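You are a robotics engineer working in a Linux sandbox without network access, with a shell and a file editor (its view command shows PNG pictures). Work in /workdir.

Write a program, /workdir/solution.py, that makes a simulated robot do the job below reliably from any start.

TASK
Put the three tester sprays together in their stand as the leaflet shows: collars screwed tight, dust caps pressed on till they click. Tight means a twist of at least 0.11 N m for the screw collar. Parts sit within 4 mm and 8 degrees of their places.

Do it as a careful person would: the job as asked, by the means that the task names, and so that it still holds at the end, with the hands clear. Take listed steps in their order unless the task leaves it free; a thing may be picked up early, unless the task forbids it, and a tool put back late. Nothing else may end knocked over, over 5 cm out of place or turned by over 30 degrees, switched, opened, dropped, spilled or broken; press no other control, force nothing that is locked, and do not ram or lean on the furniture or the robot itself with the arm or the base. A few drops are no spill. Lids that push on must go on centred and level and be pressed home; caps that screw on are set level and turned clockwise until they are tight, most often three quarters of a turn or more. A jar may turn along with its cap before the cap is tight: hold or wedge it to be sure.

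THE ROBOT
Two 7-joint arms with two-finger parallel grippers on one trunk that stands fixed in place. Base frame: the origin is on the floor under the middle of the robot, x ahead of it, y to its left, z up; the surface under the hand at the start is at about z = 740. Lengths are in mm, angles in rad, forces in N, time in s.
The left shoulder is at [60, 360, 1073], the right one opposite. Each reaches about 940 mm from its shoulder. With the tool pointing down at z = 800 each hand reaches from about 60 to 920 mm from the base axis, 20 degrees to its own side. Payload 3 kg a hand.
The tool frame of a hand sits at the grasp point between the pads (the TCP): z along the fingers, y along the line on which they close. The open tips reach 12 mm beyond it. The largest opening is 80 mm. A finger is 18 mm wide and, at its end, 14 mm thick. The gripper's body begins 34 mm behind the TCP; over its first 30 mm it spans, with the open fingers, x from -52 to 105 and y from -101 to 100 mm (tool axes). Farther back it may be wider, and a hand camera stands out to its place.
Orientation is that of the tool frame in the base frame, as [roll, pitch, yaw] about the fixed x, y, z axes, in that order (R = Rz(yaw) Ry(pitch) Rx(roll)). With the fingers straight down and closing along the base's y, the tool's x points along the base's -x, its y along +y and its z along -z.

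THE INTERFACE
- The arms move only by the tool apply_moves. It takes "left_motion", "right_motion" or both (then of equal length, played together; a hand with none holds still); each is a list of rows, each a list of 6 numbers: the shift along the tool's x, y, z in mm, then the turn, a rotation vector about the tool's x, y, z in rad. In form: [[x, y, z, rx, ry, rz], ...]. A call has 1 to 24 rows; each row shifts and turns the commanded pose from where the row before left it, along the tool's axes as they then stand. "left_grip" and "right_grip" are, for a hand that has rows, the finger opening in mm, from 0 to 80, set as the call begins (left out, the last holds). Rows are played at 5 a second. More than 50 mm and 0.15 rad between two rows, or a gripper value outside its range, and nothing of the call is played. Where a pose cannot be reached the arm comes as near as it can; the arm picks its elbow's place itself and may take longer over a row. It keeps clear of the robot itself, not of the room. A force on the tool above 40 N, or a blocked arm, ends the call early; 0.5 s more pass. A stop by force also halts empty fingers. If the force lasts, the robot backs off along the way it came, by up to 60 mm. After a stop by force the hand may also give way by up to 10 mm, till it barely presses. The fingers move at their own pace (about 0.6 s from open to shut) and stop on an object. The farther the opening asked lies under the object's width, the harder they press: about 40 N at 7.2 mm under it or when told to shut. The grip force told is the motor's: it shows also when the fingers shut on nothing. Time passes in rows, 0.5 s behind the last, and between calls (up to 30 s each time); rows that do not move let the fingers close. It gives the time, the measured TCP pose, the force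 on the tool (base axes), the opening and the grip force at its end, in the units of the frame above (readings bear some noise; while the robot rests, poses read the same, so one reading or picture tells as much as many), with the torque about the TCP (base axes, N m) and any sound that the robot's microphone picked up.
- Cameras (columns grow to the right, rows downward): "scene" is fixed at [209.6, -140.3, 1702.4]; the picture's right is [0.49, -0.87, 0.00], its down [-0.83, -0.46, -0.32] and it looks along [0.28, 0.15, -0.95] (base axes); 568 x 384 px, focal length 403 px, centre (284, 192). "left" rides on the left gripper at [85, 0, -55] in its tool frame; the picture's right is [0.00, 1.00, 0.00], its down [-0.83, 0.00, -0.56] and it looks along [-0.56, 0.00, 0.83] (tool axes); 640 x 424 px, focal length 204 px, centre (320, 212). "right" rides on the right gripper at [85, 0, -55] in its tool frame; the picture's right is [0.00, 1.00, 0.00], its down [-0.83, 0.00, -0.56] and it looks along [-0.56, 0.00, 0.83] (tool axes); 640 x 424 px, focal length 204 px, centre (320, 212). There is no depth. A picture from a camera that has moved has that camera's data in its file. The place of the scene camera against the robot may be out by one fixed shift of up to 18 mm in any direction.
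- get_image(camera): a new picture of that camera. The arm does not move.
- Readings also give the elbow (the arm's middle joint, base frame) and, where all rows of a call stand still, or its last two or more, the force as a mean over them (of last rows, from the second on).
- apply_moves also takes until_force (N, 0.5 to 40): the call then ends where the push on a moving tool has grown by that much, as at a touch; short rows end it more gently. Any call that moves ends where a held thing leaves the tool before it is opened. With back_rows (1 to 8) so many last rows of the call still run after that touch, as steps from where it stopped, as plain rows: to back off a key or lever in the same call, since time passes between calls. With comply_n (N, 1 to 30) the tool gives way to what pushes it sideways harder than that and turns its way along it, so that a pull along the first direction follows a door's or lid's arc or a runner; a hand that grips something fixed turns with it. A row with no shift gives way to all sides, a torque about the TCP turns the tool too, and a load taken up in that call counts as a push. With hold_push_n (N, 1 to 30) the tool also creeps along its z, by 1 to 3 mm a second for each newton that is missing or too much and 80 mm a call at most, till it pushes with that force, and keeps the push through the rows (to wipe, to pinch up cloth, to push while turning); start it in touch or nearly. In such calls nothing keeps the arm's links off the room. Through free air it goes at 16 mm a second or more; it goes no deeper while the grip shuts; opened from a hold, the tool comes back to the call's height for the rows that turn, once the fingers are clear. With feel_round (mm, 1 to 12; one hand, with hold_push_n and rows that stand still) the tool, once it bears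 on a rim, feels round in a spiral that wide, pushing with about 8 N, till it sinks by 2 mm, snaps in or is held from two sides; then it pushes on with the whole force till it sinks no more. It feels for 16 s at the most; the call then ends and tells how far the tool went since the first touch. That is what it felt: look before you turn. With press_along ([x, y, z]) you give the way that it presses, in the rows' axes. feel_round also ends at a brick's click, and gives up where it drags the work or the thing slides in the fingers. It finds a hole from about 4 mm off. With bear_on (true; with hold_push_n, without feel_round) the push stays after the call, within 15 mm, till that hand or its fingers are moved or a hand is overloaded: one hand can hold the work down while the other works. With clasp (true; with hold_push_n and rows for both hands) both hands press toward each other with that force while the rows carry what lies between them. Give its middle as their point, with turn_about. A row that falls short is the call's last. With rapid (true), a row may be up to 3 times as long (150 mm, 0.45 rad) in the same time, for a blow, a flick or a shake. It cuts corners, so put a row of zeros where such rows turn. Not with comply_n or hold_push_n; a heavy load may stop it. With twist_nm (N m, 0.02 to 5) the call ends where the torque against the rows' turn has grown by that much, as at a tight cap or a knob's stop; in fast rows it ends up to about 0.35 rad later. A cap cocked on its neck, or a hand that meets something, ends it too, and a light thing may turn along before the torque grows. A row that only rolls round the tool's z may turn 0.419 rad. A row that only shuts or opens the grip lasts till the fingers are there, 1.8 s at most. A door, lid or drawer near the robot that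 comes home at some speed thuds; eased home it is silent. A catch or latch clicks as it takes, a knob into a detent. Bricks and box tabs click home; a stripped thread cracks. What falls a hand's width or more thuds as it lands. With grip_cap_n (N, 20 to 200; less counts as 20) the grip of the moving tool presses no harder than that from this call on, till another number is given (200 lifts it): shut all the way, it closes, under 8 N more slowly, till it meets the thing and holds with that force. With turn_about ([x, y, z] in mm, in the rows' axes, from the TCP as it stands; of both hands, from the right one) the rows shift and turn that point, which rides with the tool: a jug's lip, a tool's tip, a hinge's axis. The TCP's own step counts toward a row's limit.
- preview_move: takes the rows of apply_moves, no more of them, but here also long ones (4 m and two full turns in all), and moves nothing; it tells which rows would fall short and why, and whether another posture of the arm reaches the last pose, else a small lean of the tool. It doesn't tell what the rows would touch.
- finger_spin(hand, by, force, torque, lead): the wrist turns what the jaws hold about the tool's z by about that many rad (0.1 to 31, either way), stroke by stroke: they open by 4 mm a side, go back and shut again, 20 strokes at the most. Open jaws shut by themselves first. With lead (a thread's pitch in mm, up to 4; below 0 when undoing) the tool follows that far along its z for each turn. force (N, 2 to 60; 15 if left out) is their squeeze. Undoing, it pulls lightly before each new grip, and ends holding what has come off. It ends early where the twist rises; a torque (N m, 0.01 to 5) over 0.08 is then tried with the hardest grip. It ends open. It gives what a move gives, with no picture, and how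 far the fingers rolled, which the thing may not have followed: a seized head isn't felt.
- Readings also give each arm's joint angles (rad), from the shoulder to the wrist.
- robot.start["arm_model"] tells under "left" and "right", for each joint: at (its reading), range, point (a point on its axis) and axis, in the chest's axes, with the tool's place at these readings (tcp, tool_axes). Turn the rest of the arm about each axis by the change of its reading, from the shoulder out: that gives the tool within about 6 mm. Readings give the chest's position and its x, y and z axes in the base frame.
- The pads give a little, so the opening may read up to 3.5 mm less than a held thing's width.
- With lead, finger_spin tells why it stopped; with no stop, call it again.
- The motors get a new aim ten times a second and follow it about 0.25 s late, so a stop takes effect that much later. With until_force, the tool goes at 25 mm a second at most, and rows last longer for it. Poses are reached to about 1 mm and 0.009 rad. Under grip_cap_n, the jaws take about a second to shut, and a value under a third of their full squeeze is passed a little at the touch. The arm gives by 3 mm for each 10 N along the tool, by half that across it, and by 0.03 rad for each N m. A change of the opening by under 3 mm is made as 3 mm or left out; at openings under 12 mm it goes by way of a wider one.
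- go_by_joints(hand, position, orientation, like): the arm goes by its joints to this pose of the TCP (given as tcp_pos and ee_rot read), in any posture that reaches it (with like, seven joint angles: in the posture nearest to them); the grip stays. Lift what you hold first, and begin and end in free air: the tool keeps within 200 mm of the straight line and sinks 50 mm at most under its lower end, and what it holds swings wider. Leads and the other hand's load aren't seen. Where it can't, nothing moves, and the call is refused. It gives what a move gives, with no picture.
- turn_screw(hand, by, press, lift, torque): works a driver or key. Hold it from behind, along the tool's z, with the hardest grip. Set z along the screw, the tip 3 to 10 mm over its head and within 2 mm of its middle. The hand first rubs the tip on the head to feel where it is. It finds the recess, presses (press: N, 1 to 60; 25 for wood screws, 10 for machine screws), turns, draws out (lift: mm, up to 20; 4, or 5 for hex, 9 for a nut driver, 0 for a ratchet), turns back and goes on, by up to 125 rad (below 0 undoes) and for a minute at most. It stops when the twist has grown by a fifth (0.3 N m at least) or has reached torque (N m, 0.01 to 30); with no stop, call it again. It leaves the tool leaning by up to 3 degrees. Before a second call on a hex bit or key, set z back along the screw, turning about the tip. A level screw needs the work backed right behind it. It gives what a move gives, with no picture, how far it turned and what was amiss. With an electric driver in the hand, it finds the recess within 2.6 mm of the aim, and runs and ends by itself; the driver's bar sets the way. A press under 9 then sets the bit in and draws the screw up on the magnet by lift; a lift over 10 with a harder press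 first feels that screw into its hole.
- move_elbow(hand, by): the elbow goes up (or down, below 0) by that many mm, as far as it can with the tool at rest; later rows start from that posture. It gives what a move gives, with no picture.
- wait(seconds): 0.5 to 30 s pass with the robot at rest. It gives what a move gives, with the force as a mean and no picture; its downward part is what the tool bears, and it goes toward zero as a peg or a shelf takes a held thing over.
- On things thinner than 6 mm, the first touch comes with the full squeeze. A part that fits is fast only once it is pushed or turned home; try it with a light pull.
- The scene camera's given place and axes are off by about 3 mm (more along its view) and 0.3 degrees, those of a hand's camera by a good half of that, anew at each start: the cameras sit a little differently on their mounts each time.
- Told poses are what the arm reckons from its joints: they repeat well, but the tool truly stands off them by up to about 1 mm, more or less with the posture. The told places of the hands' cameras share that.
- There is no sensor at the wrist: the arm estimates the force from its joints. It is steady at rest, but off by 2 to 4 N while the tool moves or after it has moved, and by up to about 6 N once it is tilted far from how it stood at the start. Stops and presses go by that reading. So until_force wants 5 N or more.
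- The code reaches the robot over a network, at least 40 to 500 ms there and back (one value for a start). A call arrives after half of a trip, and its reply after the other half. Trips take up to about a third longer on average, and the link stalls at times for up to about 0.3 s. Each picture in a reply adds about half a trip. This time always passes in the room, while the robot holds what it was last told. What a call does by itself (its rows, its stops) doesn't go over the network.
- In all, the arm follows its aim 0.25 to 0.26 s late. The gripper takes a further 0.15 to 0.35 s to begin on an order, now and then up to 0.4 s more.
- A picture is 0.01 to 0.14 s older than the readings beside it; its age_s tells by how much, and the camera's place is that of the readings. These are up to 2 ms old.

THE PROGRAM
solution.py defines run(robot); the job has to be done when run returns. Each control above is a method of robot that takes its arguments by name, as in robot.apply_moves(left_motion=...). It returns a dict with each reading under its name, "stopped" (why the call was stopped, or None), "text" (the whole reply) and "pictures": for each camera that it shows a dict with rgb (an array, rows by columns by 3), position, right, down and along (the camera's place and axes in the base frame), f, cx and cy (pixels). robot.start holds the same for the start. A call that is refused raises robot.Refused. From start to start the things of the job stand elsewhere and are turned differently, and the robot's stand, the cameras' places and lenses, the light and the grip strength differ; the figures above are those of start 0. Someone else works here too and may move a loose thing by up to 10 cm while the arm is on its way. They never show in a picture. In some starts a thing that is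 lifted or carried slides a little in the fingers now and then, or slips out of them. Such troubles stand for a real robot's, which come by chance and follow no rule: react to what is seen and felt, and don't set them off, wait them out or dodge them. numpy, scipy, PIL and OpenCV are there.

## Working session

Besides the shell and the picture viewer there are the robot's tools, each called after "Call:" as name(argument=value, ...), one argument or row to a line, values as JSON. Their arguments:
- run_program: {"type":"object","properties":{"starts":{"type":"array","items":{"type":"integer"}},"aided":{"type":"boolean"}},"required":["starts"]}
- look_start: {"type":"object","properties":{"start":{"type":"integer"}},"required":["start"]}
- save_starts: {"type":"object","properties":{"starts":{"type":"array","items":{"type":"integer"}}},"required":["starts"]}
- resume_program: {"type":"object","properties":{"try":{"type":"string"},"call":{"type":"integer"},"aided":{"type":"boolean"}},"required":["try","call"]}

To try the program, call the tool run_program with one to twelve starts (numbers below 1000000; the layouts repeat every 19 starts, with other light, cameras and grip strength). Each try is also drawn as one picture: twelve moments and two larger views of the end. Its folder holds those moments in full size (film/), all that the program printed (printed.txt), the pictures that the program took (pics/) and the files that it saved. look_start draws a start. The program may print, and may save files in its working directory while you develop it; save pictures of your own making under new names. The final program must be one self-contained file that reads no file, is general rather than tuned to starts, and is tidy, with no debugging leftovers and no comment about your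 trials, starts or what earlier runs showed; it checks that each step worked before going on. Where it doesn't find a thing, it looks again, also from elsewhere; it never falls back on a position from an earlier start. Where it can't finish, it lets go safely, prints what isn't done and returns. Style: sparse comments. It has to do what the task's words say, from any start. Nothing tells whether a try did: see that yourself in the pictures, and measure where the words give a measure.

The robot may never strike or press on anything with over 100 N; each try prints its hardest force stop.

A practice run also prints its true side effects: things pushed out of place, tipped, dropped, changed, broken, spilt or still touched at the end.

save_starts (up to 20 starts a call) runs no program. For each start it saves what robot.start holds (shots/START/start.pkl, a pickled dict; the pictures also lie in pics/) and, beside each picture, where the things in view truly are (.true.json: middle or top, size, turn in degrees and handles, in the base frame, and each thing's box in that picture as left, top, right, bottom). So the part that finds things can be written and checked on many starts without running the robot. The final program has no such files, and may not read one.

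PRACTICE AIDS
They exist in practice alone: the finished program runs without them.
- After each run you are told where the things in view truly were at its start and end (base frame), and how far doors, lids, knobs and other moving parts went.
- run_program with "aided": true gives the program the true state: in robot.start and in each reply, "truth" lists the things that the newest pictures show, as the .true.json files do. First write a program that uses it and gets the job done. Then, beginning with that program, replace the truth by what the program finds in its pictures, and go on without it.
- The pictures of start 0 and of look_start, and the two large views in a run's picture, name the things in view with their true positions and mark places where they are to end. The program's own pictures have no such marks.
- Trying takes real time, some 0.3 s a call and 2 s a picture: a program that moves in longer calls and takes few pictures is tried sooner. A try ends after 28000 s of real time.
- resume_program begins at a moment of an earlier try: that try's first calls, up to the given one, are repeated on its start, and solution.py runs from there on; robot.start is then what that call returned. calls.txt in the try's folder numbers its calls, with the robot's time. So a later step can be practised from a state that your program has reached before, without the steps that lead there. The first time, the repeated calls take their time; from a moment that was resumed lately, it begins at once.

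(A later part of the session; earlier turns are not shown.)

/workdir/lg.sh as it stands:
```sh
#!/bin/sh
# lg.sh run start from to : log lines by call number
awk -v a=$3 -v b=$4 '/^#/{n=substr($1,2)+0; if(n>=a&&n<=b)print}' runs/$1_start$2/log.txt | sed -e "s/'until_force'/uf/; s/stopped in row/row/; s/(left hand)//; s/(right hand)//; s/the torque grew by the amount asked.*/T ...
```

```bash
cd /workdir && cat src/d_arm.py; cat src/a_geometry.py
```

```text
# ---------------------------------------------------------------- arms

class Trouble(Exception):
    """Something went wrong that a new look and another try may mend."""


class Pose:
    """The tool pointing down, headed along yaw (not wrapped) and pitched about the line on which it closes."""

    def __init__(self, pos, yaw=0.0, pitch=0.0):
        self.pos, self.yaw, self.pitch = np.array(pos, float), yaw, pitch
        c, s = math.cos(pitch), math.sin(pitch)
        self.axes = spin(yaw) @ np.array([[-c, 0, s], [0, 1, 0], [-s, 0, -c]])

    def shifted(self, by):
        return Pose(self.pos + by, self.yaw, self.pitch)

    def at_height(self, z):
        return self.shifted((z - self.pos[2]) * UP)

    def steps_to(self, other, length, angle):
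        swing = math.hypot(other.yaw - self.yaw, other.pitch - self.pitch)
        n = math.ceil(max(norm(other.pos - self.pos) / length, swing / angle) - 1e-6)
        return [Pose(self.pos + k * (other.pos - self.pos), self.yaw + k * (other.yaw - self.yaw),
                     self.pitch + k * (other.pitch - self.pitch)) for k in np.arange(1, n + 1) / max(n, 1)]


def trace(corners, length, angle):
    return [pose for a, b in zip(corners, corners[1:]) for pose in a.steps_to(b, length, angle)]


class Grasp:
    """How a thing sits in the hand: its foot in tool axes, the pitch that sets it upright, its yaw less the hand's."""

    def __init__(self, thing, pos, axes, seen=None):
        seen = seen or thing
        self.thing, self.foot = thing, (seen.pos - pos) @ axes
        inside = axes.T @ seen.axes
        self.pitch = math.atan2(-inside[0, 2], -inside[2, 2])
        level = Pose(pos, 0, self.pitch).axes @ inside
        self.twist = math.atan2(level[1, 0], level[0, 0])

    def pose_for(self, foot, yaw):
        pose = Pose(foot, yaw, self.pitch)
        return pose.shifted(-pose.axes @ self.foot)

    def load_at(self, pos, axes):
        inside = Pose(pos, 0, self.pitch).axes.T @ spin(self.twist)
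        return Thing(self.thing.kind, pos + axes @ self.foot, axes=axes @ inside)


UPPER_ARM, FOREARM, WRIST_BACK, WRIST_SIDE, FOREARM_KINK = 326.6, 392.8, 207.0, 88.0, 0.212


def rows_between(pos, axes, poses):
    rows = []
    for pose in poses:
        rows.append([*((pose.pos - pos) @ axes), *Rotation.from_matrix(axes.T @ pose.axes).as_rotvec()])
        pos, axes = pose.pos, pose.axes
    return [[float(value) for value in row] for row in rows]


class Arm:
    def __init__(self, robot, side):
        self.robot, self.side, self.sign = robot, side, 1 if side == 'left' else -1
        model = robot.start['arm_model'][side]
        self.shoulder = np.array(robot.start['chest position']) + model['point'][1]
        roll_sign = np.sign(model['axis'][6][2])
        self.roll_range = sorted(roll_sign * np.array(model['range'][6]))
        self.mount, self.grasp, self.parked, self.clicks = np.zeros(6), None, False, 0
        self.read(robot.start)
        eye, axes = camera_frame(robot.start['pictures'][side])
        self.tool_from_camera = (self.pos - eye) @ axes, axes.T @ self.axes
        self.aim = Pose(self.pos, self.bearing(self.pos) + roll_sign * model['at'][6])
        self.resync()

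    def read(self, reply):
        self.pos = np.array(reply[self.side + '_tcp_pos'], float)
        self.axes = Rotation.from_euler('xyz', reply[self.side + '_ee_rot']).as_matrix()
        self.opening = reply[self.side + '_opening']
        self.torque = reply[self.side + '_moment'][2]

    def listen(self, reply):
        self.clicks += bool(re.search('heard.*(snap|click)', reply.get('text', '')))

    @property
    def pose(self):
        yaw = self.aim.yaw + wrap(heading(self.axes[:, 1]) - self.aim.yaw)
        return Pose(self.pos, yaw, math.atan2(self.axes[:, 2] @ spin(yaw)[:, 0], -self.axes[2, 2]))

    def resync(self):
        self.aim, self.aim_axes = self.pose, self.axes

    def bearing(self, pos):
        return math.atan2(*(pos - self.shoulder)[1::-1])

    def posture(self, pose):
        """With the elbow up: wrist, forearm's direction, room to full stretch (mm) and to the roll's ends (rad)."""
        z = pose.axes[:, 2]
        wrist = back = pose.pos - WRIST_BACK * z
        for _ in range(4):
            way = wrist - self.shoulder
            span = norm(way)
            bend = math.acos(np.clip((span ** 2 + FOREARM ** 2 - UPPER_ARM ** 2) / (2 * span * FOREARM), -1, 1))
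            slope = math.asin(way[2] / span) - bend - FOREARM_KINK
            forearm = spin(self.bearing(wrist)) @ [math.cos(slope), 0, math.sin(slope)]
            outward = forearm - (forearm @ z) * z
            outward /= norm(outward)
            wrist = back - WRIST_SIDE * outward
        plain = pose.yaw - self.bearing(pose.pos)
        roll = plain + wrap(math.atan2(-outward @ pose.axes[:, 1], -outward @ pose.axes[:, 0]) - plain)
        slack = UPPER_ARM + FOREARM - norm(wrist - self.shoulder)
        return wrist, forearm, slack, min(roll - self.roll_range[0], self.roll_range[1] - roll)

    def reaches(self, pose, spare=6.0):
        _, _, slack, roll_room = self.posture(pose)
        return slack > spare and roll_room > 0.12

    def swings(self, start, end):
        """Whether the arm reaches all poses on the way between two, a little higher up."""
        return all(self.reaches(pose.shifted(50 * UP), 0) for pose in start.steps_to(end, 80, 0.3))

    def crossing(self, start, end):
        """The corners of a way between two poses, bent toward the shoulder if the straight one is out of reach."""
        middle = Pose((start.pos + end.pos) / 2, (start.yaw + end.yaw) / 2, (start.pitch + end.pitch) / 2)
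        inward = -spin(self.bearing(middle.pos))[:, 0]
        ways = [[start, end]] + [[start, middle.shifted(by * inward), end] for by in (40, 80, 120)]
        return next((way for way in ways if all(self.posture(pose)[2] > 0 for pose in trace(way, 40, 0.2))), ways[0])

    def follow(self, poses, rest=0, grip=None, **options):
        """Plays the poses as rows; returns why they were stopped, if they were."""
        if grip is not None:
            options[self.side + '_grip'] = float(np.clip(grip, 0, 80))
        poses = poses + [(poses or [self.aim])[-1]] * rest or [self.aim]
        for first in range(0, len(poses), 24):
            path = [self.aim, *poses[first:first + 24]]
            rows = rows_between(self.aim.pos, self.aim_axes, path[1:])
            try:
                reply = self.robot.apply_moves(**{self.side + '_motion': rows}, **options)
            except self.robot.Refused as refusal:
                raise Trouble(f'a move of the {self.side} arm was refused: {refusal}')
            self.read(reply)
            self.listen(reply)
            stopped = reply['stopped']
            self.aim = self.nearest_on(path) if stopped else path[-1]
            self.aim_axes = self.aim.axes
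            if stopped:
                if 'measured one' in stopped:
                    self.resync()
                return stopped
        return None

    def nearest_on(self, path):
        fine = [path[0], *trace(path, 0.2, 0.004)]
        return min(fine, key=lambda pose: norm(pose.pos - self.pos) + 100 * norm(pose.axes - self.axes))

    def move(self, *corners, stride=45.0, rest=0, grip=None):
        """Goes through free air, from corner to corner."""
        poses, last = [], self.aim
        for corner in corners:
            steps = last.steps_to(corner, stride, 0.14)
            poses += [last] * bool(poses and steps) + steps
            last = corner
        stopped = self.follow(poses, rest, grip)
        if stopped:
            raise Trouble(f'the {self.side} arm was stopped: {stopped}')
        missed = norm(self.pos - self.aim.pos)
        if rest and missed > 2:
            self.resync()
            if missed > 15:
                raise Trouble(f'the {self.side} arm fell short')

    def roll(self, yaw):
        """Turns the upright tool about itself."""
        if self.follow(self.aim.steps_to(Pose(self.aim.pos, yaw), 1, 0.4), rest=1):
            raise Trouble(f'the {self.side} hand was stopped while turning')

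    def trim(self, goal, foot=(0, 0, 0), within=0.5):
        """Nudges the hand until the point foot (tool axes) stands as it would in the goal pose."""
        for share in (1, 0.6):
            off = goal.pos + goal.axes @ foot - self.pos - self.axes @ foot
            swing = goal.yaw - self.pose.yaw
            if norm(off * [1, 1, 0.3]) < within and abs(swing) + abs(goal.pitch - self.aim.pitch) < within / 80:
                return
            self.move(Pose(self.aim.pos + share * off, self.aim.yaw + share * swing, goal.pitch), stride=15, rest=1)

    def lower(self, by, force, gentle=0.0):
        """Goes straight down, the last part slowly, until the push has grown by force; tells whether it has."""
        slow = self.aim.shifted(-max(by - gentle, 0) * UP)
        poses = self.aim.steps_to(slow, max(5.0, by / 10), 1) + slow.steps_to(self.aim.shifted(-by * UP), 2.5, 1)
        stopped = self.follow(poses, until_force=force)
        if stopped and 'as much as was asked' not in stopped:
            raise Trouble(f'the {self.side} arm was stopped: {stopped}')
        return bool(stopped)

    def holds(self):
        return PARTS[self.grasp.thing.kind].fills(self.opening, self.grasp.twist)

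        self.follow([], grip=opening)

    def look(self):
        reply = self.robot.get_image(camera=self.side)
        self.listen(reply)
        picture = reply['pictures'][self.side]
        (eye, axes), (shift, swing) = camera_frame(picture), self.tool_from_camera
        self.pos, self.axes = eye + axes @ shift, axes @ swing
        load = self.grasp and self.grasp.load_at(self.pos, self.axes)
        return View(picture, self.pos, self.axes, self.opening, self.mount, load)
"""Puts three tester sprays together in their stand: bottles, pumps, collars, caps, then the sign."""
import collections
import functools
import itertools
import math
import re

import cv2
import numpy as np
from scipy import ndimage
from scipy.optimize import least_squares
from scipy.spatial import ConvexHull, cKDTree
from scipy.spatial.transform import Rotation

TABLE = 740.0
UP = np.array([0.0, 0.0, 1.0])


# ---------------------------------------------------------------- shapes

def spin(yaw):
    c, s = math.cos(yaw), math.sin(yaw)
    return np.array([[c, -s, 0], [s, c, 0], [0, 0, 1.0]])


def turn(vector):
    return Rotation.from_rotvec(vector).as_matrix()


def wrap(angle, period=2 * math.pi):
    return (angle + period / 2) % period - period / 2


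def heading(line):
    """The yaw of a hand that closes along the line."""
    return math.atan2(-line[0], line[1])


def norm(vector):
    return float(np.linalg.norm(vector))


class Solid:
    """A convex piece of one colour."""

    def __init__(self, points, tone):
        points = np.asarray(points, float)
        hull = ConvexHull(points)
        planes = np.unique(hull.equations.round(5), axis=0)
        self.points, self.faces, self.tone = points[hull.vertices], points[hull.simplices], tone
        self.normals, self.offsets = planes[:, :3], planes[:, 3]
        self.middle = self.points.mean(0)
        self.radius = np.linalg.norm(self.points - self.middle, axis=1).max()

    def cuts(self, eye, ends):
        rate = (ends - eye) @ self.normals.T + 1e-12
        share = -(self.normals @ eye + self.offsets) / rate
        enter = np.where(rate < 0, share, 0).max(1).clip(min=0)
        return enter < np.where(rate > 0, share, 1).min(1).clip(max=1)


def block(xs, ys, zs, tone):
    return Solid(list(itertools.product(xs, ys, zs)), tone)


def ring(radius, z, half=(0, 0), count=24):
    """A circle, or with half a rounded rectangle."""
    angles = (np.arange(count) + 0.5) * 2 * math.pi / count
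    around = np.c_[np.cos(angles), np.sin(angles)]
    return np.c_[radius * around + np.sign(around) * half, np.full(count, float(z))]


def barrel(tone, *rings):
    return Solid(np.vstack([ring(*r) for r in rings]), tone)


def trough(x, y, inner, wall, floor, top, flare):
    """Four walls, each with a lip that leans out by flare (sideways, up)."""
    solids = []
    for axis, side in itertools.product((0, 1), (-1, 1)):
        def section(out, z, thickness):
            corners = [(side * (inner[axis] / 2 + out + t), end * (inner[1 - axis] / 2 + wall), z)
                       for t in (0, thickness) for end in (-1, 1)]
            return [(x + c[axis], y + c[1 - axis], z) for c in corners]
        solids.append(Solid(section(0, floor, wall) + section(0, top, wall), 'black'))
        solids.append(Solid(section(0, top, wall) + section(flare[0], top + flare[1], flare[2]), 'black'))
    return solids


def bottle_shape(tone):
    half = (13.9, 6.8)
    return [barrel(tone, (9.1, 0, half), (11, 3, half), (11, 91.6, half), (9, 97.8, half), (5, 100.6, half)),
            barrel(tone, (11.9, 100.6), (11.9, 118)), barrel('mouth', (8.3, 117.9), (8.3, 118))]


COLOURS = ('purple', 'green', 'orange')
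POCKETS = [np.array([x, 12.6, 10.0]) for x in (-78, 0, 78)]
SLOT = np.array([0, -27.5, 10.0])
SEAT_HEIGHTS = {'pump': 10.0, 'collar': 113.0, 'cap': 124.0}
RACK = [np.array([0, y, 14.0]) for y in (-48, 0, 48)]
SHAPES = {
    **{tone: bottle_shape(tone) for tone in COLOURS},
    'pump': [barrel('white', (7.15, 110), (7.15, 137), (5.5, 138)), barrel('white', (11.1, 108), (11.1, 110)),
             barrel('white', (2.1, 74), (6, 82), (6, 108)), barrel('white', (2.1, 0), (2.1, 74))],
    'collar': [barrel('black', (15.6, 0), (15.6, 15.6)), barrel('black', (11, 15.6), (11, 22.5), (9.2, 24))],
    'cap': [barrel('teal', (13.5, 0), (13.5, 30.1), (11.7, 32))],
    'sign': [block((-90, 90), (-1.9, 1.9), (0, 34), 'yellow')],
    'stand': [block((-115, 115), (-47.5, 47.5), (0, 10), None),
              *[wall for x, y, _ in POCKETS for wall in trough(x, y, (51.5, 37.8), 4, 10, 32.1, (2.1, 1, 2.1))],
              *trough(*SLOT[:2], (181.1, 4.7), 4.2, 10, 13, (2.3, 3.2, 1.5))],
    'pump holder': [block((-30, 30), (-80, 80), (0, 8), 'wood'), block((-20, 20), (-78, 78), (112, 122), 'wood'),
                    block((-20, 20), (-78, -68), (8, 112), 'wood'), block((-20, 20), (68, 78), (8, 112), 'wood')],
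    'sign holder': [block((-60, 60), (-20, 20), (0, 10), None), block((-50, 50), (-8, 8), (10, 18), None)],
    'leaflet': [Solid([(x, y, z) for x in (-215, 215) for y, z in ((-6, 0), (120, 268), (193, 0))], None)],
}


class Thing:
    """A shape at a place, by the middle of its foot. base: what it rides on; fast: screwed or pressed home."""

    def __init__(self, kind, pos, yaw=0.0, solids=None, axes=None):
        self.kind, self.pos = kind, np.array(pos, float)
        self.axes = spin(yaw) if axes is None else axes
        self.solids = solids or SHAPES[kind]
        self.base, self.index, self.fast = None, None, False

    @property
    def yaw(self):
        return math.atan2(self.axes[1, 0], self.axes[0, 0])

    @property
    def fallen(self):
        return self.axes[2, 2] < 0.99

    @property
    def seated(self):
        return self.base is not None and self.base.kind == 'stand'

    def world(self, points):
        return np.asarray(points, float) @ self.axes.T + self.pos

    def local(self, points):
        return (np.asarray(points, float) - self.pos) @ self.axes

    def copy(self, pos=None, yaw=None):
        return Thing(self.kind, self.pos if pos is None else pos, solids=self.solids,
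                     axes=self.axes if yaw is None else spin(yaw))

    def skin(self):
        return self.world(skin_of(self.kind))


@functools.lru_cache(None)
def skin_of(kind):
    """Points all over a shape's surface; the pump holder is closed, as nothing gets under its top from above."""
    gap = 10.0 if kind == 'leaflet' else 4.0
    points = []
    for solid in SHAPES[kind] + [block((-20, 20), (-78, 78), (8, 112), None)] * (kind == 'pump holder'):
        for a, b, c in solid.faces:
            n = int(max(norm(b - a), norm(c - a), norm(c - b)) / gap) + 1
            i, j = np.triu_indices(n + 1)
            points.append(a + np.outer(i / n, b - a) + np.outer((j - i) / n, c - a))
    points = np.vstack(points)
    return points[np.unique(np.round(points / gap), axis=0, return_index=True)[1]]


def hand_shape(opening):
    """What the hand's own camera sees of it, in tool axes."""
    solids = [block((-20, 20), (-104, 104), (-110, -34), None)]
    for side in (-1, 1):
        def section(inner, outer, z):
            return [(x, side * (opening / 2 + y), z) for x in (-9.5, 9.5) for y in (inner, outer)]
        solids.append(Solid(section(0.8, 14.5, 10.5) + section(0.8, 14.5, -5), 'black'))
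        solids.append(Solid(section(8, 15, -5) + section(12, 27, -22) + section(0, 27, -36), None))
    return solids
```

```bash
cd /workdir && for s in 51 52; do echo == $s; grep -n -E "SCREW|PRESS|SINK|Trouble|STEP|PLACE" runs/035_start$s/log.txt | cut -c1-190 | head -70; done
```

```text
== 51
52:#53 153s PLACE orange real 346
57:#57 157s SINK  real 360
67:#68 179s PLACE purple real 398
72:#72 184s SINK  real 412
82:#86 208s PLACE green real 453
87:#90 214s SINK  real 470
97:#103 235s PLACE pump real 508
103:#107 243s SINK  real 524
113:#118 266s PLACE pump real 558
119:#122 274s SINK  real 578
129:#133 297s PLACE pump real 610
135:#137 305s SINK  real 627
145:#149 331s PLACE collar real 666
152:#153 339s SINK  real 687
155:#156 345s SINK  real 699
168:#177 368s SCREW  real 762
191:#212 442s PLACE collar real 945
198:#216 449s SINK  real 961
201:#219 454s SINK  real 971
210:#234 470s SCREW  real 1011
225:#255 511s PLACE collar real 1104
232:#259 518s SINK  real 1123
235:#262 523s SINK  real 1136
298:#373 638s SCREW  real 1470
328:#425 738s PLACE cap real 1758
334:#429 747s SINK  real 1775
351:#459 780s PRESS  real 1845
360:#470 799s PLACE cap real 1874
366:#474 807s SINK  real 1899
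381:#499 834s PRESS  real 1974
391:#513 859s PLACE cap real 2018
397:#517 867s SINK  real 2038
402:#523 875s PRESS  real 2056
411:#535 894s PLACE sign real 2082
416:#539 898s SINK  real 2092
== 52
14:#21 68s PLACE collar real 199
26:#36 124s PLACE collar real 355
38:#52 155s PLACE green real 399
43:#56 160s SINK  real 414
53:#71 186s PLACE purple real 453
58:#75 193s SINK  real 470
68:#90 219s PLACE orange real 511
73:#94 224s SINK  real 524
83:#108 248s PLACE pump real 557
89:#112 256s SINK  real 571
99:#125 287s PLACE pump real 612
105:#129 296s SINK  real 628
115:#141 322s PLACE pump real 661
121:#145 329s SINK  real 676
131:#158 357s PLACE collar real 718
138:#162 366s SINK  real 749
141:#164 371s SINK  real 760
146:#170 378s SCREW  real 781
170:#209 466s PLACE collar real 993
177:#213 474s SINK  real 1012
180:#215 478s SINK  real 1020
183:#217 482s SCREW  real 1028
205:#251 561s PLACE collar real 1217
212:#255 570s SINK  real 1240
215:#258 576s SINK  real 1251
218:#260 580s SCREW  real 1259
234:#281 630s PLACE cap real 1373
240:#285 638s SINK  real 1389
250:#297 660s PLACE cap real 1422
256:#301 668s SINK  real 1442
267:#317 689s PRESS  real 1489
276:#331 716s PLACE cap real 1529
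282:#335 725s SINK  real 1550
287:#340 733s PRESS  real 1568
297:#353 756s PLACE sign real 1608
302:#357 760s SINK  real 1619
```

```bash
cd /workdir && ./lg.sh 035 51 149 256 200
```

```text
#149 331s PLACE collar real 666
#151 335s   inhand collar n dfoot [-0.7 -0.0 0.5] dpitch 0.0 before TRUE[0.5 1.6 -0.2] dya after TRUE[0.6 1.0 0.3] dyaw -48.1 tilt 1
#151 335s   locate stand 1 True n 605 sh 0.83 0.83 d [-0.4 -0.6] -0.1 at [618.5 -102.7 740.0] TRUE[1.5 0.7 0.0] dyaw 0.0
#153 339s   inhand collar n dfoot [-0.2 -0.0 0.2] dpitch 0.0 before TRUE[0.3 0.2 0.8] dyaw after TRUE[0.1 0.2 1.0] dyaw -47.9
#153 339s   locate stand 2 True n 1568 sh 0.77 0.76 d [0.6 0.3] 0.0 at [619.0 -102.4 740.0] TRUE[1.0 0.4 0.0] dyaw 0.0
#153 339s   locate purple 2 True n 111 sh 0.71 0.73 d [-0.2 -0.2] 0.7 at [639.8 -26.5 750.0] TRUE[1.2 0.5 0.0] dyaw -2.8
#153 339s   locate pump 2 True n 125 sh 0.91 0.88 d [0.1 -0.4] 0.0 at [640.2 -26.3 760.0] TRUE[0.8 0.3 0.0] dyaw -0.4
#153 339s SINK  real 687
#155 342s   trim [638.9 -26.9] off [-0.5 0.6]
#156 345s     r 10 {uf: 6} [638.6 -27.1 888.9] yaw -2.719 F [-1.1 0.3 2.0] Mz 0.13 op 31.00 
#156 345s SINK  real 699
#156 345s   trim [638.5 -27.1] off [0.2 0.0]
#157 347s     r 9 {uf: 6} [639.4 -26.6 880.1] yaw -2.719 F [-0.2 0.2 -0.1] Mz 0.15 op 31.00 row 7 : TOUCH
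#160 349s   trim [637.7 -27.4] off [0.4 -0.3]
#161 351s     r 7 {uf: 6} [638.2 -27.1 882.8] yaw -2.728 F [-0.7 1.7 -0.4] Mz 0.12 op 31.00 row 3 : TOUCH
#164 353s   trim [638.4 -27.9] off [0.7 -0.1]
#165 355s     r 8 {uf: 6} [639.0 -27.9 883.3] yaw -2.719 F [-0.1 0.1 1.6] Mz 0.03 op 31.00 row 4 : TOUCH
#168 357s   trim [637.7 -27.1] off [-0.2 -0.0]
#169 359s     r 9 {uf: 6} [637.9 -26.8 880.2] yaw -2.728 F [1.0 0.4 2.8] Mz 0.06 op 31.00 row 6 : TOUCH
#172 362s   trim [638.5 -27.5] off [0.5 0.1]
#173 363s     r 7 {uf: 6} [638.8 -27.4 880.5] yaw -2.719 F [-1.1 0.1 1.1] Mz -0.10 op 31.00 row 5 : TOUCH
#176 366s   trim [638.5 -26.6] off [-0.1 0.3]
#177 368s     r 7 {uf: 6} [638.4 -26.1 876.1] yaw -2.728 F [0.6 -1.1 1.6] Mz 0.21 op 31.00 row 6 : TOUCH
#177 368s SCREW  real 762
#178 370s     r 11 {'twist_nm': 0.3} [639.3 -24.4 876.1] yaw 2.110 F [-0.7 0.3 0.9] Mz -0.03 op 31.00 
#180 373s     r 1 {'grip': 44.0} [639.3 -24.3 876.1] yaw 2.103 F [-1.8 0.0 1.8] Mz -0.09 op 44.00 
#183 379s     r 1 {'grip': 0.0} [640.2 -24.2 876.1] yaw 0.771 F [-0.5 1.2 -0.5] Mz 0.11 op 31.00 
#184 384s     r 24 {'twist_nm': 0.3} [638.6 -27.1 874.1] yaw -2.594 F [1.2 0.4 3.7] Mz -0.05 op 31.00 
#185 388s     r 12 {'twist_nm': 0.3} [639.3 -24.6 873.2] yaw 2.101 F [-1.4 -1.2 3.4] Mz 0.06 op 31.00 
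#187 391s     r 1 {'grip': 44.0} [639.2 -24.5 872.2] yaw 2.101 F [-1.0 -1.1 0.9] Mz -0.07 op 44.00 
#190 396s     r 1 {'grip': 0.0} [640.7 -25.0 873.5] yaw 0.773 F [0.3 0.8 -0.2] Mz 0.02 op 31.00 
#191 402s     r 24 {'twist_nm': 0.3} [638.7 -27.0 871.8] yaw -2.592 F [0.4 0.7 4.7] Mz -0.01 op 31.00 
#192 405s     r 12 {'twist_nm': 0.3} [639.5 -24.8 871.0] yaw 2.102 F [-1.6 -0.4 4.8] Mz 0.10 op 31.00 
#194 407s     r 1 {'grip': 44.0} [638.4 -25.4 869.1] yaw 2.108 F [-0.7 0.7 0.9] Mz -0.01 op 44.00 
#197 413s     r 1 {'grip': 0.0} [640.9 -24.8 870.7] yaw 0.766 F [-1.2 -0.4 -0.3] Mz 0.00 op 30.40 
#198 419s     r 24 {'twist_nm': 0.3} [640.3 -26.3 871.4] yaw -0.825 F [1.0 -0.8 1.6] Mz 0.14 op 29.80 
#199 420s     r 24 {'twist_nm': 0.3} [640.3 -26.3 871.3] yaw -1.002 F [0.3 1.0 0.9] Mz 0.20 op 29.80 row 4 : TWIST
#201 424s     r 1 {'grip': 44.0} [640.4 -27.0 871.2] yaw -1.251 F [-0.8 0.2 -0.3] Mz -0.14 op 44.30 
#202 426s     r 1 {'grip': 0.0} [640.2 -27.0 871.3] yaw -1.249 F [-1.8 0.6 0.3] Mz -0.06 op 30.70 
#204 428s     r 1 {'grip': 40.0} [640.3 -27.0 871.3] yaw -1.145 F [-1.1 1.3 0.0] Mz -0.10 op 39.70 
#205 429s PICK collar right cost 1 at [480.  89. 740.] yaw 65 pitch 0 to [ 632. -104.  863.] seat real 928
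#206 434s     r 12 {'grip': 53.0} [479.9 89.0 861.3] yaw -0.609 F [0.1 -0.2 -0.1] Mz -0.04 op 52.70 
#207 434s   locate collar 1 True n 70 sh 0.91 0.91 d [0.5 -1.8] 0.0 at [480.7 87.5 740.0] TRUE[0.3 1.5 0.0] dyaw -60.0
#209 438s   locate collar 2 True n 187 sh 0.96 1.00 d [-0.5 0.5] 0.0 at [480.2 88.0 740.0] TRUE[0.8 1.0 0.0] dyaw -60.0
#210 440s     r 7 {uf: 8} [480.4 87.5 754.0] yaw -2.007 F [-0.1 1.0 1.2] Mz 0.00 op 52.70 
#211 441s     r 1 {'grip': 0.0} [480.4 87.4 754.0] yaw -2.007 F [-0.1 0.9 1.1] Mz -0.01 op 31.00 
#212 442s PLACE collar real 945
#214 445s   inhand collar n dfoot [-1.0 -0.0 0.7] dpitch 0.0 before TRUE[0.4 1.8 -0.3] dya after TRUE[0.6 0.9 0.4] dyaw -59.8
#214 445s   locate stand 1 True n 415 sh 0.79 0.80 d [-0.6 0.2] 0.1 at [618.4 -102.2 740.0] TRUE[1.6 0.2 0.0] dyaw -0.0
#216 449s   inhand collar n dfoot [-0.4 -0.0 0.3] dpitch 0.0 before TRUE[0.8 0.6 0.4] dyaw after TRUE[0.5 0.5 0.8] dyaw -59.4
#216 449s   locate stand 2 True n 1373 sh 0.81 0.84 d [0.3 -0.0] -0.1 at [618.7 -102.3 740.0] TRUE[1.3 0.3 0.0] dyaw 0.0
#216 449s   locate green 2 True n 110 sh 0.71 0.77 d [-0.3 0.2] 1.2 at [630.2 -103.5 750.0] TRUE[1.8 0.5 0.0] dyaw -1.8
#216 449s   locate pump 2 True n 112 sh 0.86 0.92 d [0.7 -0.3] 0.0 at [631.7 -103.2 760.0] TRUE[1.3 0.2 0.0] dyaw -0.9
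#216 449s SINK  real 961
#218 452s   trim [630.1 -103.9] off [0.1 0.5]
#219 454s     r 10 {uf: 6} [630.6 -103.3 890.3] yaw -2.725 F [-1.0 0.2 0.6] Mz 0.13 op 31.00 
#219 454s SINK  real 971
#221 456s   trim [628.6 -104.2] off [-0.5 0.3]
#222 458s     r 9 {uf: 6} [628.8 -104.0 881.6] yaw -2.725 F [0.9 0.5 -0.3] Mz 0.13 op 31.00 row 6 : TOUCH
#225 460s   trim [628.1 -104.7] off [-0.1 -0.3]
#226 462s     r 7 {uf: 6} [628.4 -104.6 881.9] yaw -2.725 F [-0.4 0.7 0.2] Mz 0.06 op 31.00 row 4 : TOUCH
#229 464s   trim [627.6 -103.8] off [-0.4 -0.1]
#230 466s     r 7 {uf: 6} [627.3 -104.2 881.8] yaw -2.725 F [0.3 1.3 -0.4] Mz 0.15 op 31.00 row 4 : TOUCH
#233 468s   trim [629.4 -104.7] off [-0.1 0.2]
#234 470s     r 7 {uf: 6} [629.7 -104.3 876.9] yaw -2.725 F [0.3 -0.6 -0.3] Mz 0.14 op 31.00 row 6 : TOUCH
#234 470s SCREW  real 1011
#235 474s     r 12 {'twist_nm': 0.3} [630.9 -102.6 876.7] yaw 2.013 F [-0.9 0.5 0.4] Mz -0.02 op 31.00 
#237 476s     r 1 {'grip': 44.0} [630.5 -102.9 876.6] yaw 2.013 F [0.2 -0.3 -1.1] Mz 0.14 op 44.00 
#240 482s     r 1 {'grip': 0.0} [632.9 -102.0 876.9] yaw 0.674 F [-2.3 0.6 -0.9] Mz 0.03 op 31.00 
#241 487s     r 24 {'twist_nm': 0.3} [630.9 -104.7 875.2] yaw -2.684 F [-0.2 0.0 2.7] Mz -0.03 op 31.00 
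#242 490s     r 12 {'twist_nm': 0.3} [631.4 -103.2 874.5] yaw 2.007 F [-0.9 0.5 3.6] Mz 0.22 op 31.00 
#244 493s     r 1 {'grip': 44.0} [631.3 -103.3 872.8] yaw 2.013 F [0.2 0.1 0.6] Mz 0.01 op 44.00 
#245 494s     r 1 {'grip': 0.0} [631.4 -103.1 873.0] yaw 2.013 F [0.5 0.4 0.5] Mz -0.02 op 30.70 
#247 496s     r 1 {'grip': 40.0} [631.0 -102.6 873.9] yaw 2.120 F [0.4 -0.2 -0.6] Mz -0.10 op 39.70 
#248 498s PICK collar right cost 5 at [558.  58. 740.] yaw 90 pitch 0 to [ 623. -181.  863.] seat real 1087
#249 503s     r 15 {'grip': 53.0} [558.1 57.2 890.3] yaw -2.972 F [0.5 -0.8 0.0] Mz 0.03 op 52.70 
#250 503s   locate collar 1 True n 62 sh 0.93 0.93 d [0.1 -0.8] 0.0 at [558.6 56.9 740.0] TRUE[0.4 1.1 0.0] dyaw -19.0
#252 506s   locate collar 2 True n 173 sh 0.94 0.98 d [-0.5 -0.3] 0.0 at [558.1 56.6 740.0] TRUE[0.9 1.4 0.0] dyaw -19.0
#253 508s     r 7 {uf: 8} [558.2 55.9 753.8] yaw -1.571 F [0.6 -0.6 1.0] Mz 0.29 op 52.70 
#254 510s     r 1 {'grip': 0.0} [558.2 55.9 753.9] yaw -1.571 F [0.7 -0.7 0.9] Mz 0.29 op 29.80 
#255 511s PLACE collar real 1104
```

```bash
cd /workdir && ./lg.sh 035 52 158 282 200
```

```text
#158 357s PLACE collar real 718
#160 361s   inhand collar n dfoot [-0.4 0.0 0.4] dpitch 0.0 before TRUE[0.4 -0.4 -0.2] dy after TRUE[0.1 -0.7 0.1] dyaw -25.1
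#160 361s   locate stand 1 True n 714 sh 0.73 0.73 d [-0.2 -1.2] -0.2 at [653.8 -65.8 740.0] TRUE[1.2 -0.2 0.0] dyaw 0.2
#162 366s   inhand collar n dfoot [-0.1 -0.0 0.0] dpitch 0.0 before TRUE[0.1 0.2 0.7] dyaw after TRUE[-0.0 0.3 0.8] dyaw -25.7
#162 366s   locate stand 2 True n 1285 sh 0.65 0.59 d [0.2 0.2] -0.1 at [654.0 -65.5 740.0] TRUE[1.0 -0.5 0.0] dyaw 0.4
#162 366s   locate purple 2 True n 95 sh 0.60 0.62 d [0.6 -0.8] -2.3 at [669.3 12.8 750.0] TRUE[-0.3 0.2 0.0] dyaw 0.1
#162 366s   locate pump 2 True n 126 sh 0.91 0.95 d [0.7 -1.1] 0.0 at [670.1 12.7 760.0] TRUE[-0.1 -0.7 0.0] dyaw -0.1
#162 366s SINK  real 749
#163 368s   trim [669.2 13.2] off [-0.0 0.1]
#164 371s     l 10 {uf: 6} [669.7 12.3 889.0] yaw 2.597 F [1.3 1.7 -0.6] Mz 0.05 op 29.60 
#164 371s SINK  real 760
#166 373s   trim [668.4 13.4] off [-0.4 0.7]
#167 375s     l 9 {uf: 6} [668.4 13.4 881.0] yaw 2.597 F [0.5 2.3 0.1] Mz 0.05 op 29.60 row 5 : TOUCH
#169 377s   trim [668.0 12.8] off [-0.3 -0.2]
#170 378s     l 7 {uf: 6} [667.9 12.1 876.3] yaw 2.597 F [0.4 -0.2 0.8] Mz 0.08 op 29.60 row 5 : TOUCH
#170 378s SCREW  real 781
#171 384s     l 22 {'twist_nm': 0.3} [669.7 10.4 875.1] yaw -0.445 F [1.2 1.7 -0.4] Mz 0.06 op 29.60 
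#173 386s     l 1 {'grip': 44.0} [669.7 10.8 875.1] yaw -0.452 F [1.7 1.2 -0.5] Mz 0.20 op 43.60 
#176 393s     l 1 {'grip': 0.0} [668.5 10.5 875.5] yaw -1.883 F [-0.5 1.9 -1.2] Mz 0.02 op 30.70 
#177 399s     l 24 {'twist_nm': 0.3} [669.3 12.1 873.8] yaw 1.037 F [-0.3 2.6 1.2] Mz 0.15 op 30.70 
#178 402s     l 11 {'twist_nm': 0.3} [669.5 11.0 873.1] yaw -0.450 F [-1.2 3.0 4.0] Mz 0.31 op 30.70 
#180 405s     l 1 {'grip': 44.0} [669.4 11.0 873.1] yaw -0.449 F [-0.6 1.9 -0.9] Mz 0.27 op 43.70 
#183 411s     l 1 {'grip': 0.0} [668.8 10.4 873.5] yaw -1.883 F [0.6 2.2 -0.1] Mz -0.15 op 30.80 
#184 415s     l 24 {'twist_nm': 0.3} [668.5 10.3 873.1] yaw -2.812 F [-0.3 1.9 -0.2] Mz -0.01 op 30.80 row 8 : TWIST
#186 418s     l 1 {'grip': 44.0} [667.9 11.1 872.8] yaw -3.070 F [-0.1 1.7 0.3] Mz -0.01 op 43.80 
#189 422s     l 1 {'grip': 0.0} [667.9 10.8 872.6] yaw -1.890 F [0.2 0.9 -1.1] Mz -0.10 op 30.60 
#190 429s     l 24 {'twist_nm': 0.3} [668.5 12.3 871.6] yaw 1.789 F [1.1 1.7 -1.0] Mz 0.06 op 30.50 row 20 : TWIST
#192 433s     l 1 {'grip': 44.0} [668.8 12.7 871.3] yaw 1.541 F [0.5 3.9 -0.3] Mz -0.16 op 43.40 
#195 438s     l 1 {'grip': 0.0} [668.2 10.7 871.5] yaw -1.884 F [0.3 2.5 0.0] Mz -0.04 op 30.40 
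#196 443s     l 24 {'twist_nm': 0.3} [668.1 11.3 871.0] yaw -2.814 F [0.8 1.5 -0.7] Mz 0.07 op 30.40 row 16 : TWIST
#198 446s     l 1 {'grip': 44.0} [668.3 11.4 870.9] yaw -3.065 F [-0.1 1.8 -0.7] Mz 0.09 op 44.30 
#199 448s     l 1 {'grip': 0.0} [668.3 11.4 870.9] yaw -3.065 F [-0.1 1.7 -0.6] Mz 0.06 op 30.80 
#201 450s     l 1 {'grip': 40.0} [667.4 11.7 871.8] yaw -2.957 F [0.3 2.1 -0.8] Mz 0.16 op 39.80 
#202 452s PICK collar left cost 0 at [480. 150. 740.] yaw -30 pitch 0 to [667. -66. 863.] seat real 974
#203 456s     l 14 {'grip': 53.0} [479.7 150.9 800.5] yaw -2.264 F [0.5 2.1 1.0] Mz -0.09 op 52.80 
#204 456s   locate collar 1 True n 109 sh 0.99 0.99 d [-0.5 -0.1] 0.0 at [479.4 150.1 740.0] TRUE[0.6 -0.1 0.0] dyaw 42.9
#206 461s   locate collar 2 True n 225 sh 0.97 0.98 d [0.4 0.3] 0.0 at [479.8 150.4 740.0] TRUE[0.2 -0.4 0.0] dyaw 42.9
#207 463s     l 7 {uf: 8} [479.2 150.6 754.0] yaw 2.618 F [-0.5 1.9 0.0] Mz -0.08 op 52.80 
#208 465s     l 1 {'grip': 0.0} [479.2 150.7 754.1] yaw 2.618 F [-0.5 2.0 -0.1] Mz -0.09 op 29.90 
#209 466s PLACE collar real 993
#211 470s   inhand collar n dfoot [-0.4 0.0 0.5] dpitch 0.0 before TRUE[-0.0 -0.3 0.1] dy after TRUE[-0.3 -0.6 0.5] dyaw 44.0
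#211 470s   locate stand 1 True n 804 sh 0.74 0.74 d [-0.3 -0.2] 0.2 at [653.7 -65.7 740.0] TRUE[1.3 -0.3 0.0] dyaw 0.2
#213 474s   inhand collar n dfoot [-0.1 0.0 0.0] dpitch 0.0 before TRUE[0.2 0.2 0.8] dyaw after TRUE[0.1 0.2 0.8] dyaw 43.9
#213 474s   locate stand 2 True n 1538 sh 0.69 0.64 d [0.2 0.3] -0.2 at [653.9 -65.5 740.0] TRUE[1.1 -0.5 0.0] dyaw 0.3
#213 474s   locate green 2 True n 93 sh 0.59 0.62 d [-0.2 -0.0] 1.4 at [666.1 -66.7 750.0] TRUE[0.9 -0.3 0.0] dyaw 0.5
#213 474s   locate pump 2 True n 126 sh 0.91 0.89 d [-0.1 0.4] 0.0 at [667.1 -66.6 760.0] TRUE[-0.1 -0.4 0.0] dyaw -0.7
#213 474s SINK  real 1012
#214 476s   trim [666.1 -66.0] off [-0.0 -0.2]
#215 478s     l 10 {uf: 6} [666.4 -66.0 889.3] yaw 2.592 F [0.3 3.3 0.8] Mz 0.02 op 29.90 
#215 478s SINK  real 1020
#216 480s   trim [665.1 -66.1] off [0.0 -0.1]
#217 482s     l 9 {uf: 6} [666.1 -67.0 876.9] yaw 2.592 F [-0.1 1.5 -1.4] Mz 0.05 op 29.80 row 9 : TOUCH
#217 482s SCREW  real 1028
#218 488s     l 23 {'twist_nm': 0.3} [668.5 -67.3 875.5] yaw -0.553 F [-0.5 0.7 -1.5] Mz -0.02 op 29.80 
#220 490s     l 1 {'grip': 44.0} [668.7 -68.6 875.7] yaw -0.551 F [0.6 1.5 -0.5] Mz 0.01 op 43.70 
#223 496s     l 1 {'grip': 0.0} [666.6 -69.4 876.6] yaw -1.995 F [-1.2 2.5 -0.4] Mz 0.03 op 30.60 
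#224 502s     l 24 {'twist_nm': 0.3} [669.1 -65.1 874.7] yaw 0.927 F [-2.0 3.7 3.2] Mz 0.01 op 30.50 
#225 505s     l 11 {'twist_nm': 0.3} [669.4 -67.6 873.9] yaw -0.555 F [0.4 -0.9 3.7] Mz -0.02 op 30.50 
#227 508s     l 1 {'grip': 44.0} [669.7 -67.5 873.9] yaw -0.560 F [0.2 0.7 0.7] Mz -0.01 op 43.40 
#230 514s     l 1 {'grip': 0.0} [666.6 -68.0 873.4] yaw -1.991 F [-0.6 2.6 -0.2] Mz -0.11 op 31.00 
#231 524s     l 24 {'twist_nm': 0.3} [667.9 -65.9 871.8] yaw 0.935 F [-0.6 1.7 -0.1] Mz 0.08 op 31.00 
#232 529s     l 23 {'twist_nm': 0.3} [668.4 -68.1 871.0] yaw -0.552 F [1.4 3.9 -0.2] Mz 0.16 op 31.00 
#234 531s     l 1 {'grip': 44.0} [668.4 -68.3 871.0] yaw -0.553 F [1.8 1.4 0.0] Mz -0.04 op 43.90 
#237 538s     l 1 {'grip': 0.0} [666.7 -68.7 871.3] yaw -1.990 F [0.7 1.7 0.3] Mz -0.07 op 30.10 
#238 539s     l 24 {'twist_nm': 0.3} [666.5 -68.2 871.3] yaw -2.134 F [0.3 1.8 0.0] Mz 0.03 op 29.80 row 3 : TWIST
#240 543s     l 1 {'grip': 44.0} [665.6 -68.2 871.2] yaw -2.391 F [0.9 2.9 -1.3] Mz -0.01 op 43.70 
#241 545s     l 1 {'grip': 0.0} [665.6 -68.2 871.1] yaw -2.391 F [0.8 2.8 -1.3] Mz 0.01 op 29.90 
#243 547s     l 1 {'grip': 40.0} [665.9 -68.5 872.3] yaw -2.274 F [-0.2 0.3 -0.3] Mz 0.06 op 39.80 
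#244 548s PICK collar left cost 4 at [631. 209. 740.] yaw -80 pitch 0 to [ 665. -144.  863.] seat real 1201
#245 552s     l 14 {'grip': 53.0} [631.5 209.0 859.2] yaw 3.140 F [-0.4 1.8 1.3] Mz 0.00 op 52.90 
#246 552s   locate collar 1 True n 71 sh 0.91 0.91 d [-1.0 -1.0] 0.0 at [629.9 207.8 740.0] TRUE[0.1 -0.8 0.0] dyaw -85.0
#248 556s   locate collar 2 True n 177 sh 0.88 0.85 d [-0.1 0.0] 0.0 at [629.8 207.8 740.0] TRUE[0.2 -0.8 0.0] dyaw -85.0
#249 558s     l 7 {uf: 8} [631.0 208.0 754.1] yaw 1.740 F [-0.4 1.2 0.5] Mz 0.19 op 52.90 
#250 560s     l 1 {'grip': 0.0} [631.0 208.2 753.7] yaw 1.740 F [-0.1 1.2 0.5] Mz 0.18 op 29.90 
#251 561s PLACE collar real 1217
#253 566s   inhand collar n dfoot [-0.6 -0.0 0.5] dpitch 0.0 before TRUE[0.2 -0.4 -0.2] dy after TRUE[-0.3 -0.7 0.3] dyaw -84.9
#253 566s   locate stand 1 True n 684 sh 0.72 0.73 d [-0.3 -0.3] 0.1 at [653.6 -65.7 740.0] TRUE[1.4 -0.3 0.0] dyaw 0.3
#255 570s   inhand collar n dfoot [0.2 -0.0 -0.2] dpitch 0.0 before TRUE[0.1 -0.1 0.8] dya after TRUE[0.3 -0.2 0.6] dyaw -84.8
#255 570s   locate stand 2 True n 1381 sh 0.67 0.61 d [0.7 0.6] -0.0 at [654.3 -65.1 740.0] TRUE[0.7 -0.9 0.0] dyaw 0.3
#255 570s   locate orange 2 True n 83 sh 0.53 0.47 d [0.1 0.3] 1.3 at [665.8 -144.3 750.0] TRUE[0.2 -0.7 0.0] dyaw 0.4
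#255 570s   locate pump 2 True n 111 sh 0.80 0.67 d [-0.2 1.0] 0.0 at [666.0 -143.9 760.0] TRUE[0.0 -0.1 0.0] dyaw -0.4
#255 570s SINK  real 1240
#257 573s   trim [665.6 -143.5] off [-0.4 0.3]
#258 576s     l 10 {uf: 6} [665.5 -143.7 888.2] yaw 2.426 F [0.3 1.2 -1.0] Mz 0.08 op 29.90 
#258 576s SINK  real 1251
#259 577s   trim [665.4 -143.9] off [0.1 0.2]
#260 580s     l 9 {uf: 6} [666.1 -144.2 876.5] yaw 2.417 F [0.5 2.8 -0.4] Mz 0.03 op 29.90 row 8 : TOUCH
#260 580s SCREW  real 1259
#261 585s     l 22 {'twist_nm': 0.3} [667.0 -144.6 875.1] yaw -0.632 F [-0.9 0.5 1.0] Mz 0.21 op 29.80 
#263 587s     l 1 {'grip': 44.0} [667.0 -144.7 875.1] yaw -0.632 F [-0.6 0.6 1.1] Mz 0.19 op 43.80 
#265 593s     l 1 {'grip': 0.0} [666.8 -145.1 875.1] yaw -2.067 F [-0.1 1.4 0.1] Mz 0.09 op 30.40 
#266 598s     l 24 {'twist_nm': 0.3} [666.8 -143.6 873.5] yaw 0.856 F [-1.3 1.6 2.9] Mz -0.10 op 30.40 
#267 601s     l 11 {'twist_nm': 0.3} [666.7 -144.6 872.8] yaw -0.632 F [-0.5 3.1 2.3] Mz 0.05 op 30.40 
#269 604s     l 1 {'grip': 44.0} [666.9 -144.6 871.5] yaw -0.632 F [0.2 1.7 0.1] Mz -0.20 op 44.30 
#270 606s     l 1 {'grip': 0.0} [666.9 -144.7 871.7] yaw -0.632 F [0.1 1.7 0.1] Mz -0.20 op 30.50 
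#272 608s     l 1 {'grip': 40.0} [667.1 -144.4 871.7] yaw -0.522 F [0.8 1.0 -0.3] Mz 0.04 op 40.60 
#273 610s PICK cap left cost 0 at [ 563. -177.  740.] yaw -25 pitch 0 to [669.  13. 874.] seat real 1350
#274 617s     l 24 {'grip': 49.0} [599.8 -165.4 926.1] yaw 2.475 F [0.6 2.2 -0.3] Mz 0.03 op 49.40 
#275 621s     l 18 {'grip': 49.0} [563.3 -176.8 808.1] yaw -2.178 F [1.2 2.3 -1.1] Mz 0.04 op 49.40 
#276 621s   locate cap 1 True n 110 sh 0.96 0.96 d [-0.5 -0.4] 0.0 at [562.9 -177.0 740.0] TRUE[1.1 -0.0 0.0] dyaw -57.0
#278 625s   locate cap 2 True n 224 sh 0.96 0.96 d [0.4 0.5] 0.0 at [563.3 -176.5 740.0] TRUE[0.7 -0.5 0.0] dyaw -57.0
#279 628s     l 7 {uf: 8} [562.9 -177.4 761.5] yaw 2.707 F [0.7 1.0 -0.6] Mz 0.06 op 49.40 
#280 629s     l 1 {'grip': 0.0} [562.8 -177.5 761.9] yaw 2.707 F [1.0 1.1 -0.6] Mz 0.06 op 26.20 
#281 630s PLACE cap real 1373
```

```bash
cd /workdir && ls runs/035_start51 | grep -v -E "^(look|state)" ; sed -n 240,247p runs/035_start51/calls.txt | cut -c1-300; ls runs | sed 's/_start.*//' | uniq -c
```

```text
calls.txt
film
film.png
log.txt
pics
printed.txt
solution.py
240 481.7 s apply_moves
241 487.1 s apply_moves
242 490.4 s apply_moves
243 491.6 s apply_moves
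244 492.8 s apply_moves
245 493.9 s apply_moves
246 494.9 s apply_moves
247 496.4 s apply_moves
      1 002
      1 003
      1 004
      1 005
      1 006
      1 007
      1 008
      1 009
      1 010
      1 011
      1 012
     10 013
      9 014
      1 015
      1 016
      1 017
      1 018
      4 019
     12 020
     12 021
     10 022
     10 023
      4 024
      8 025
      1 026
      1 027
      6 028
      4 029
      3 030
      1 031
      1 032
      1 033
     10 034
     12 035
```

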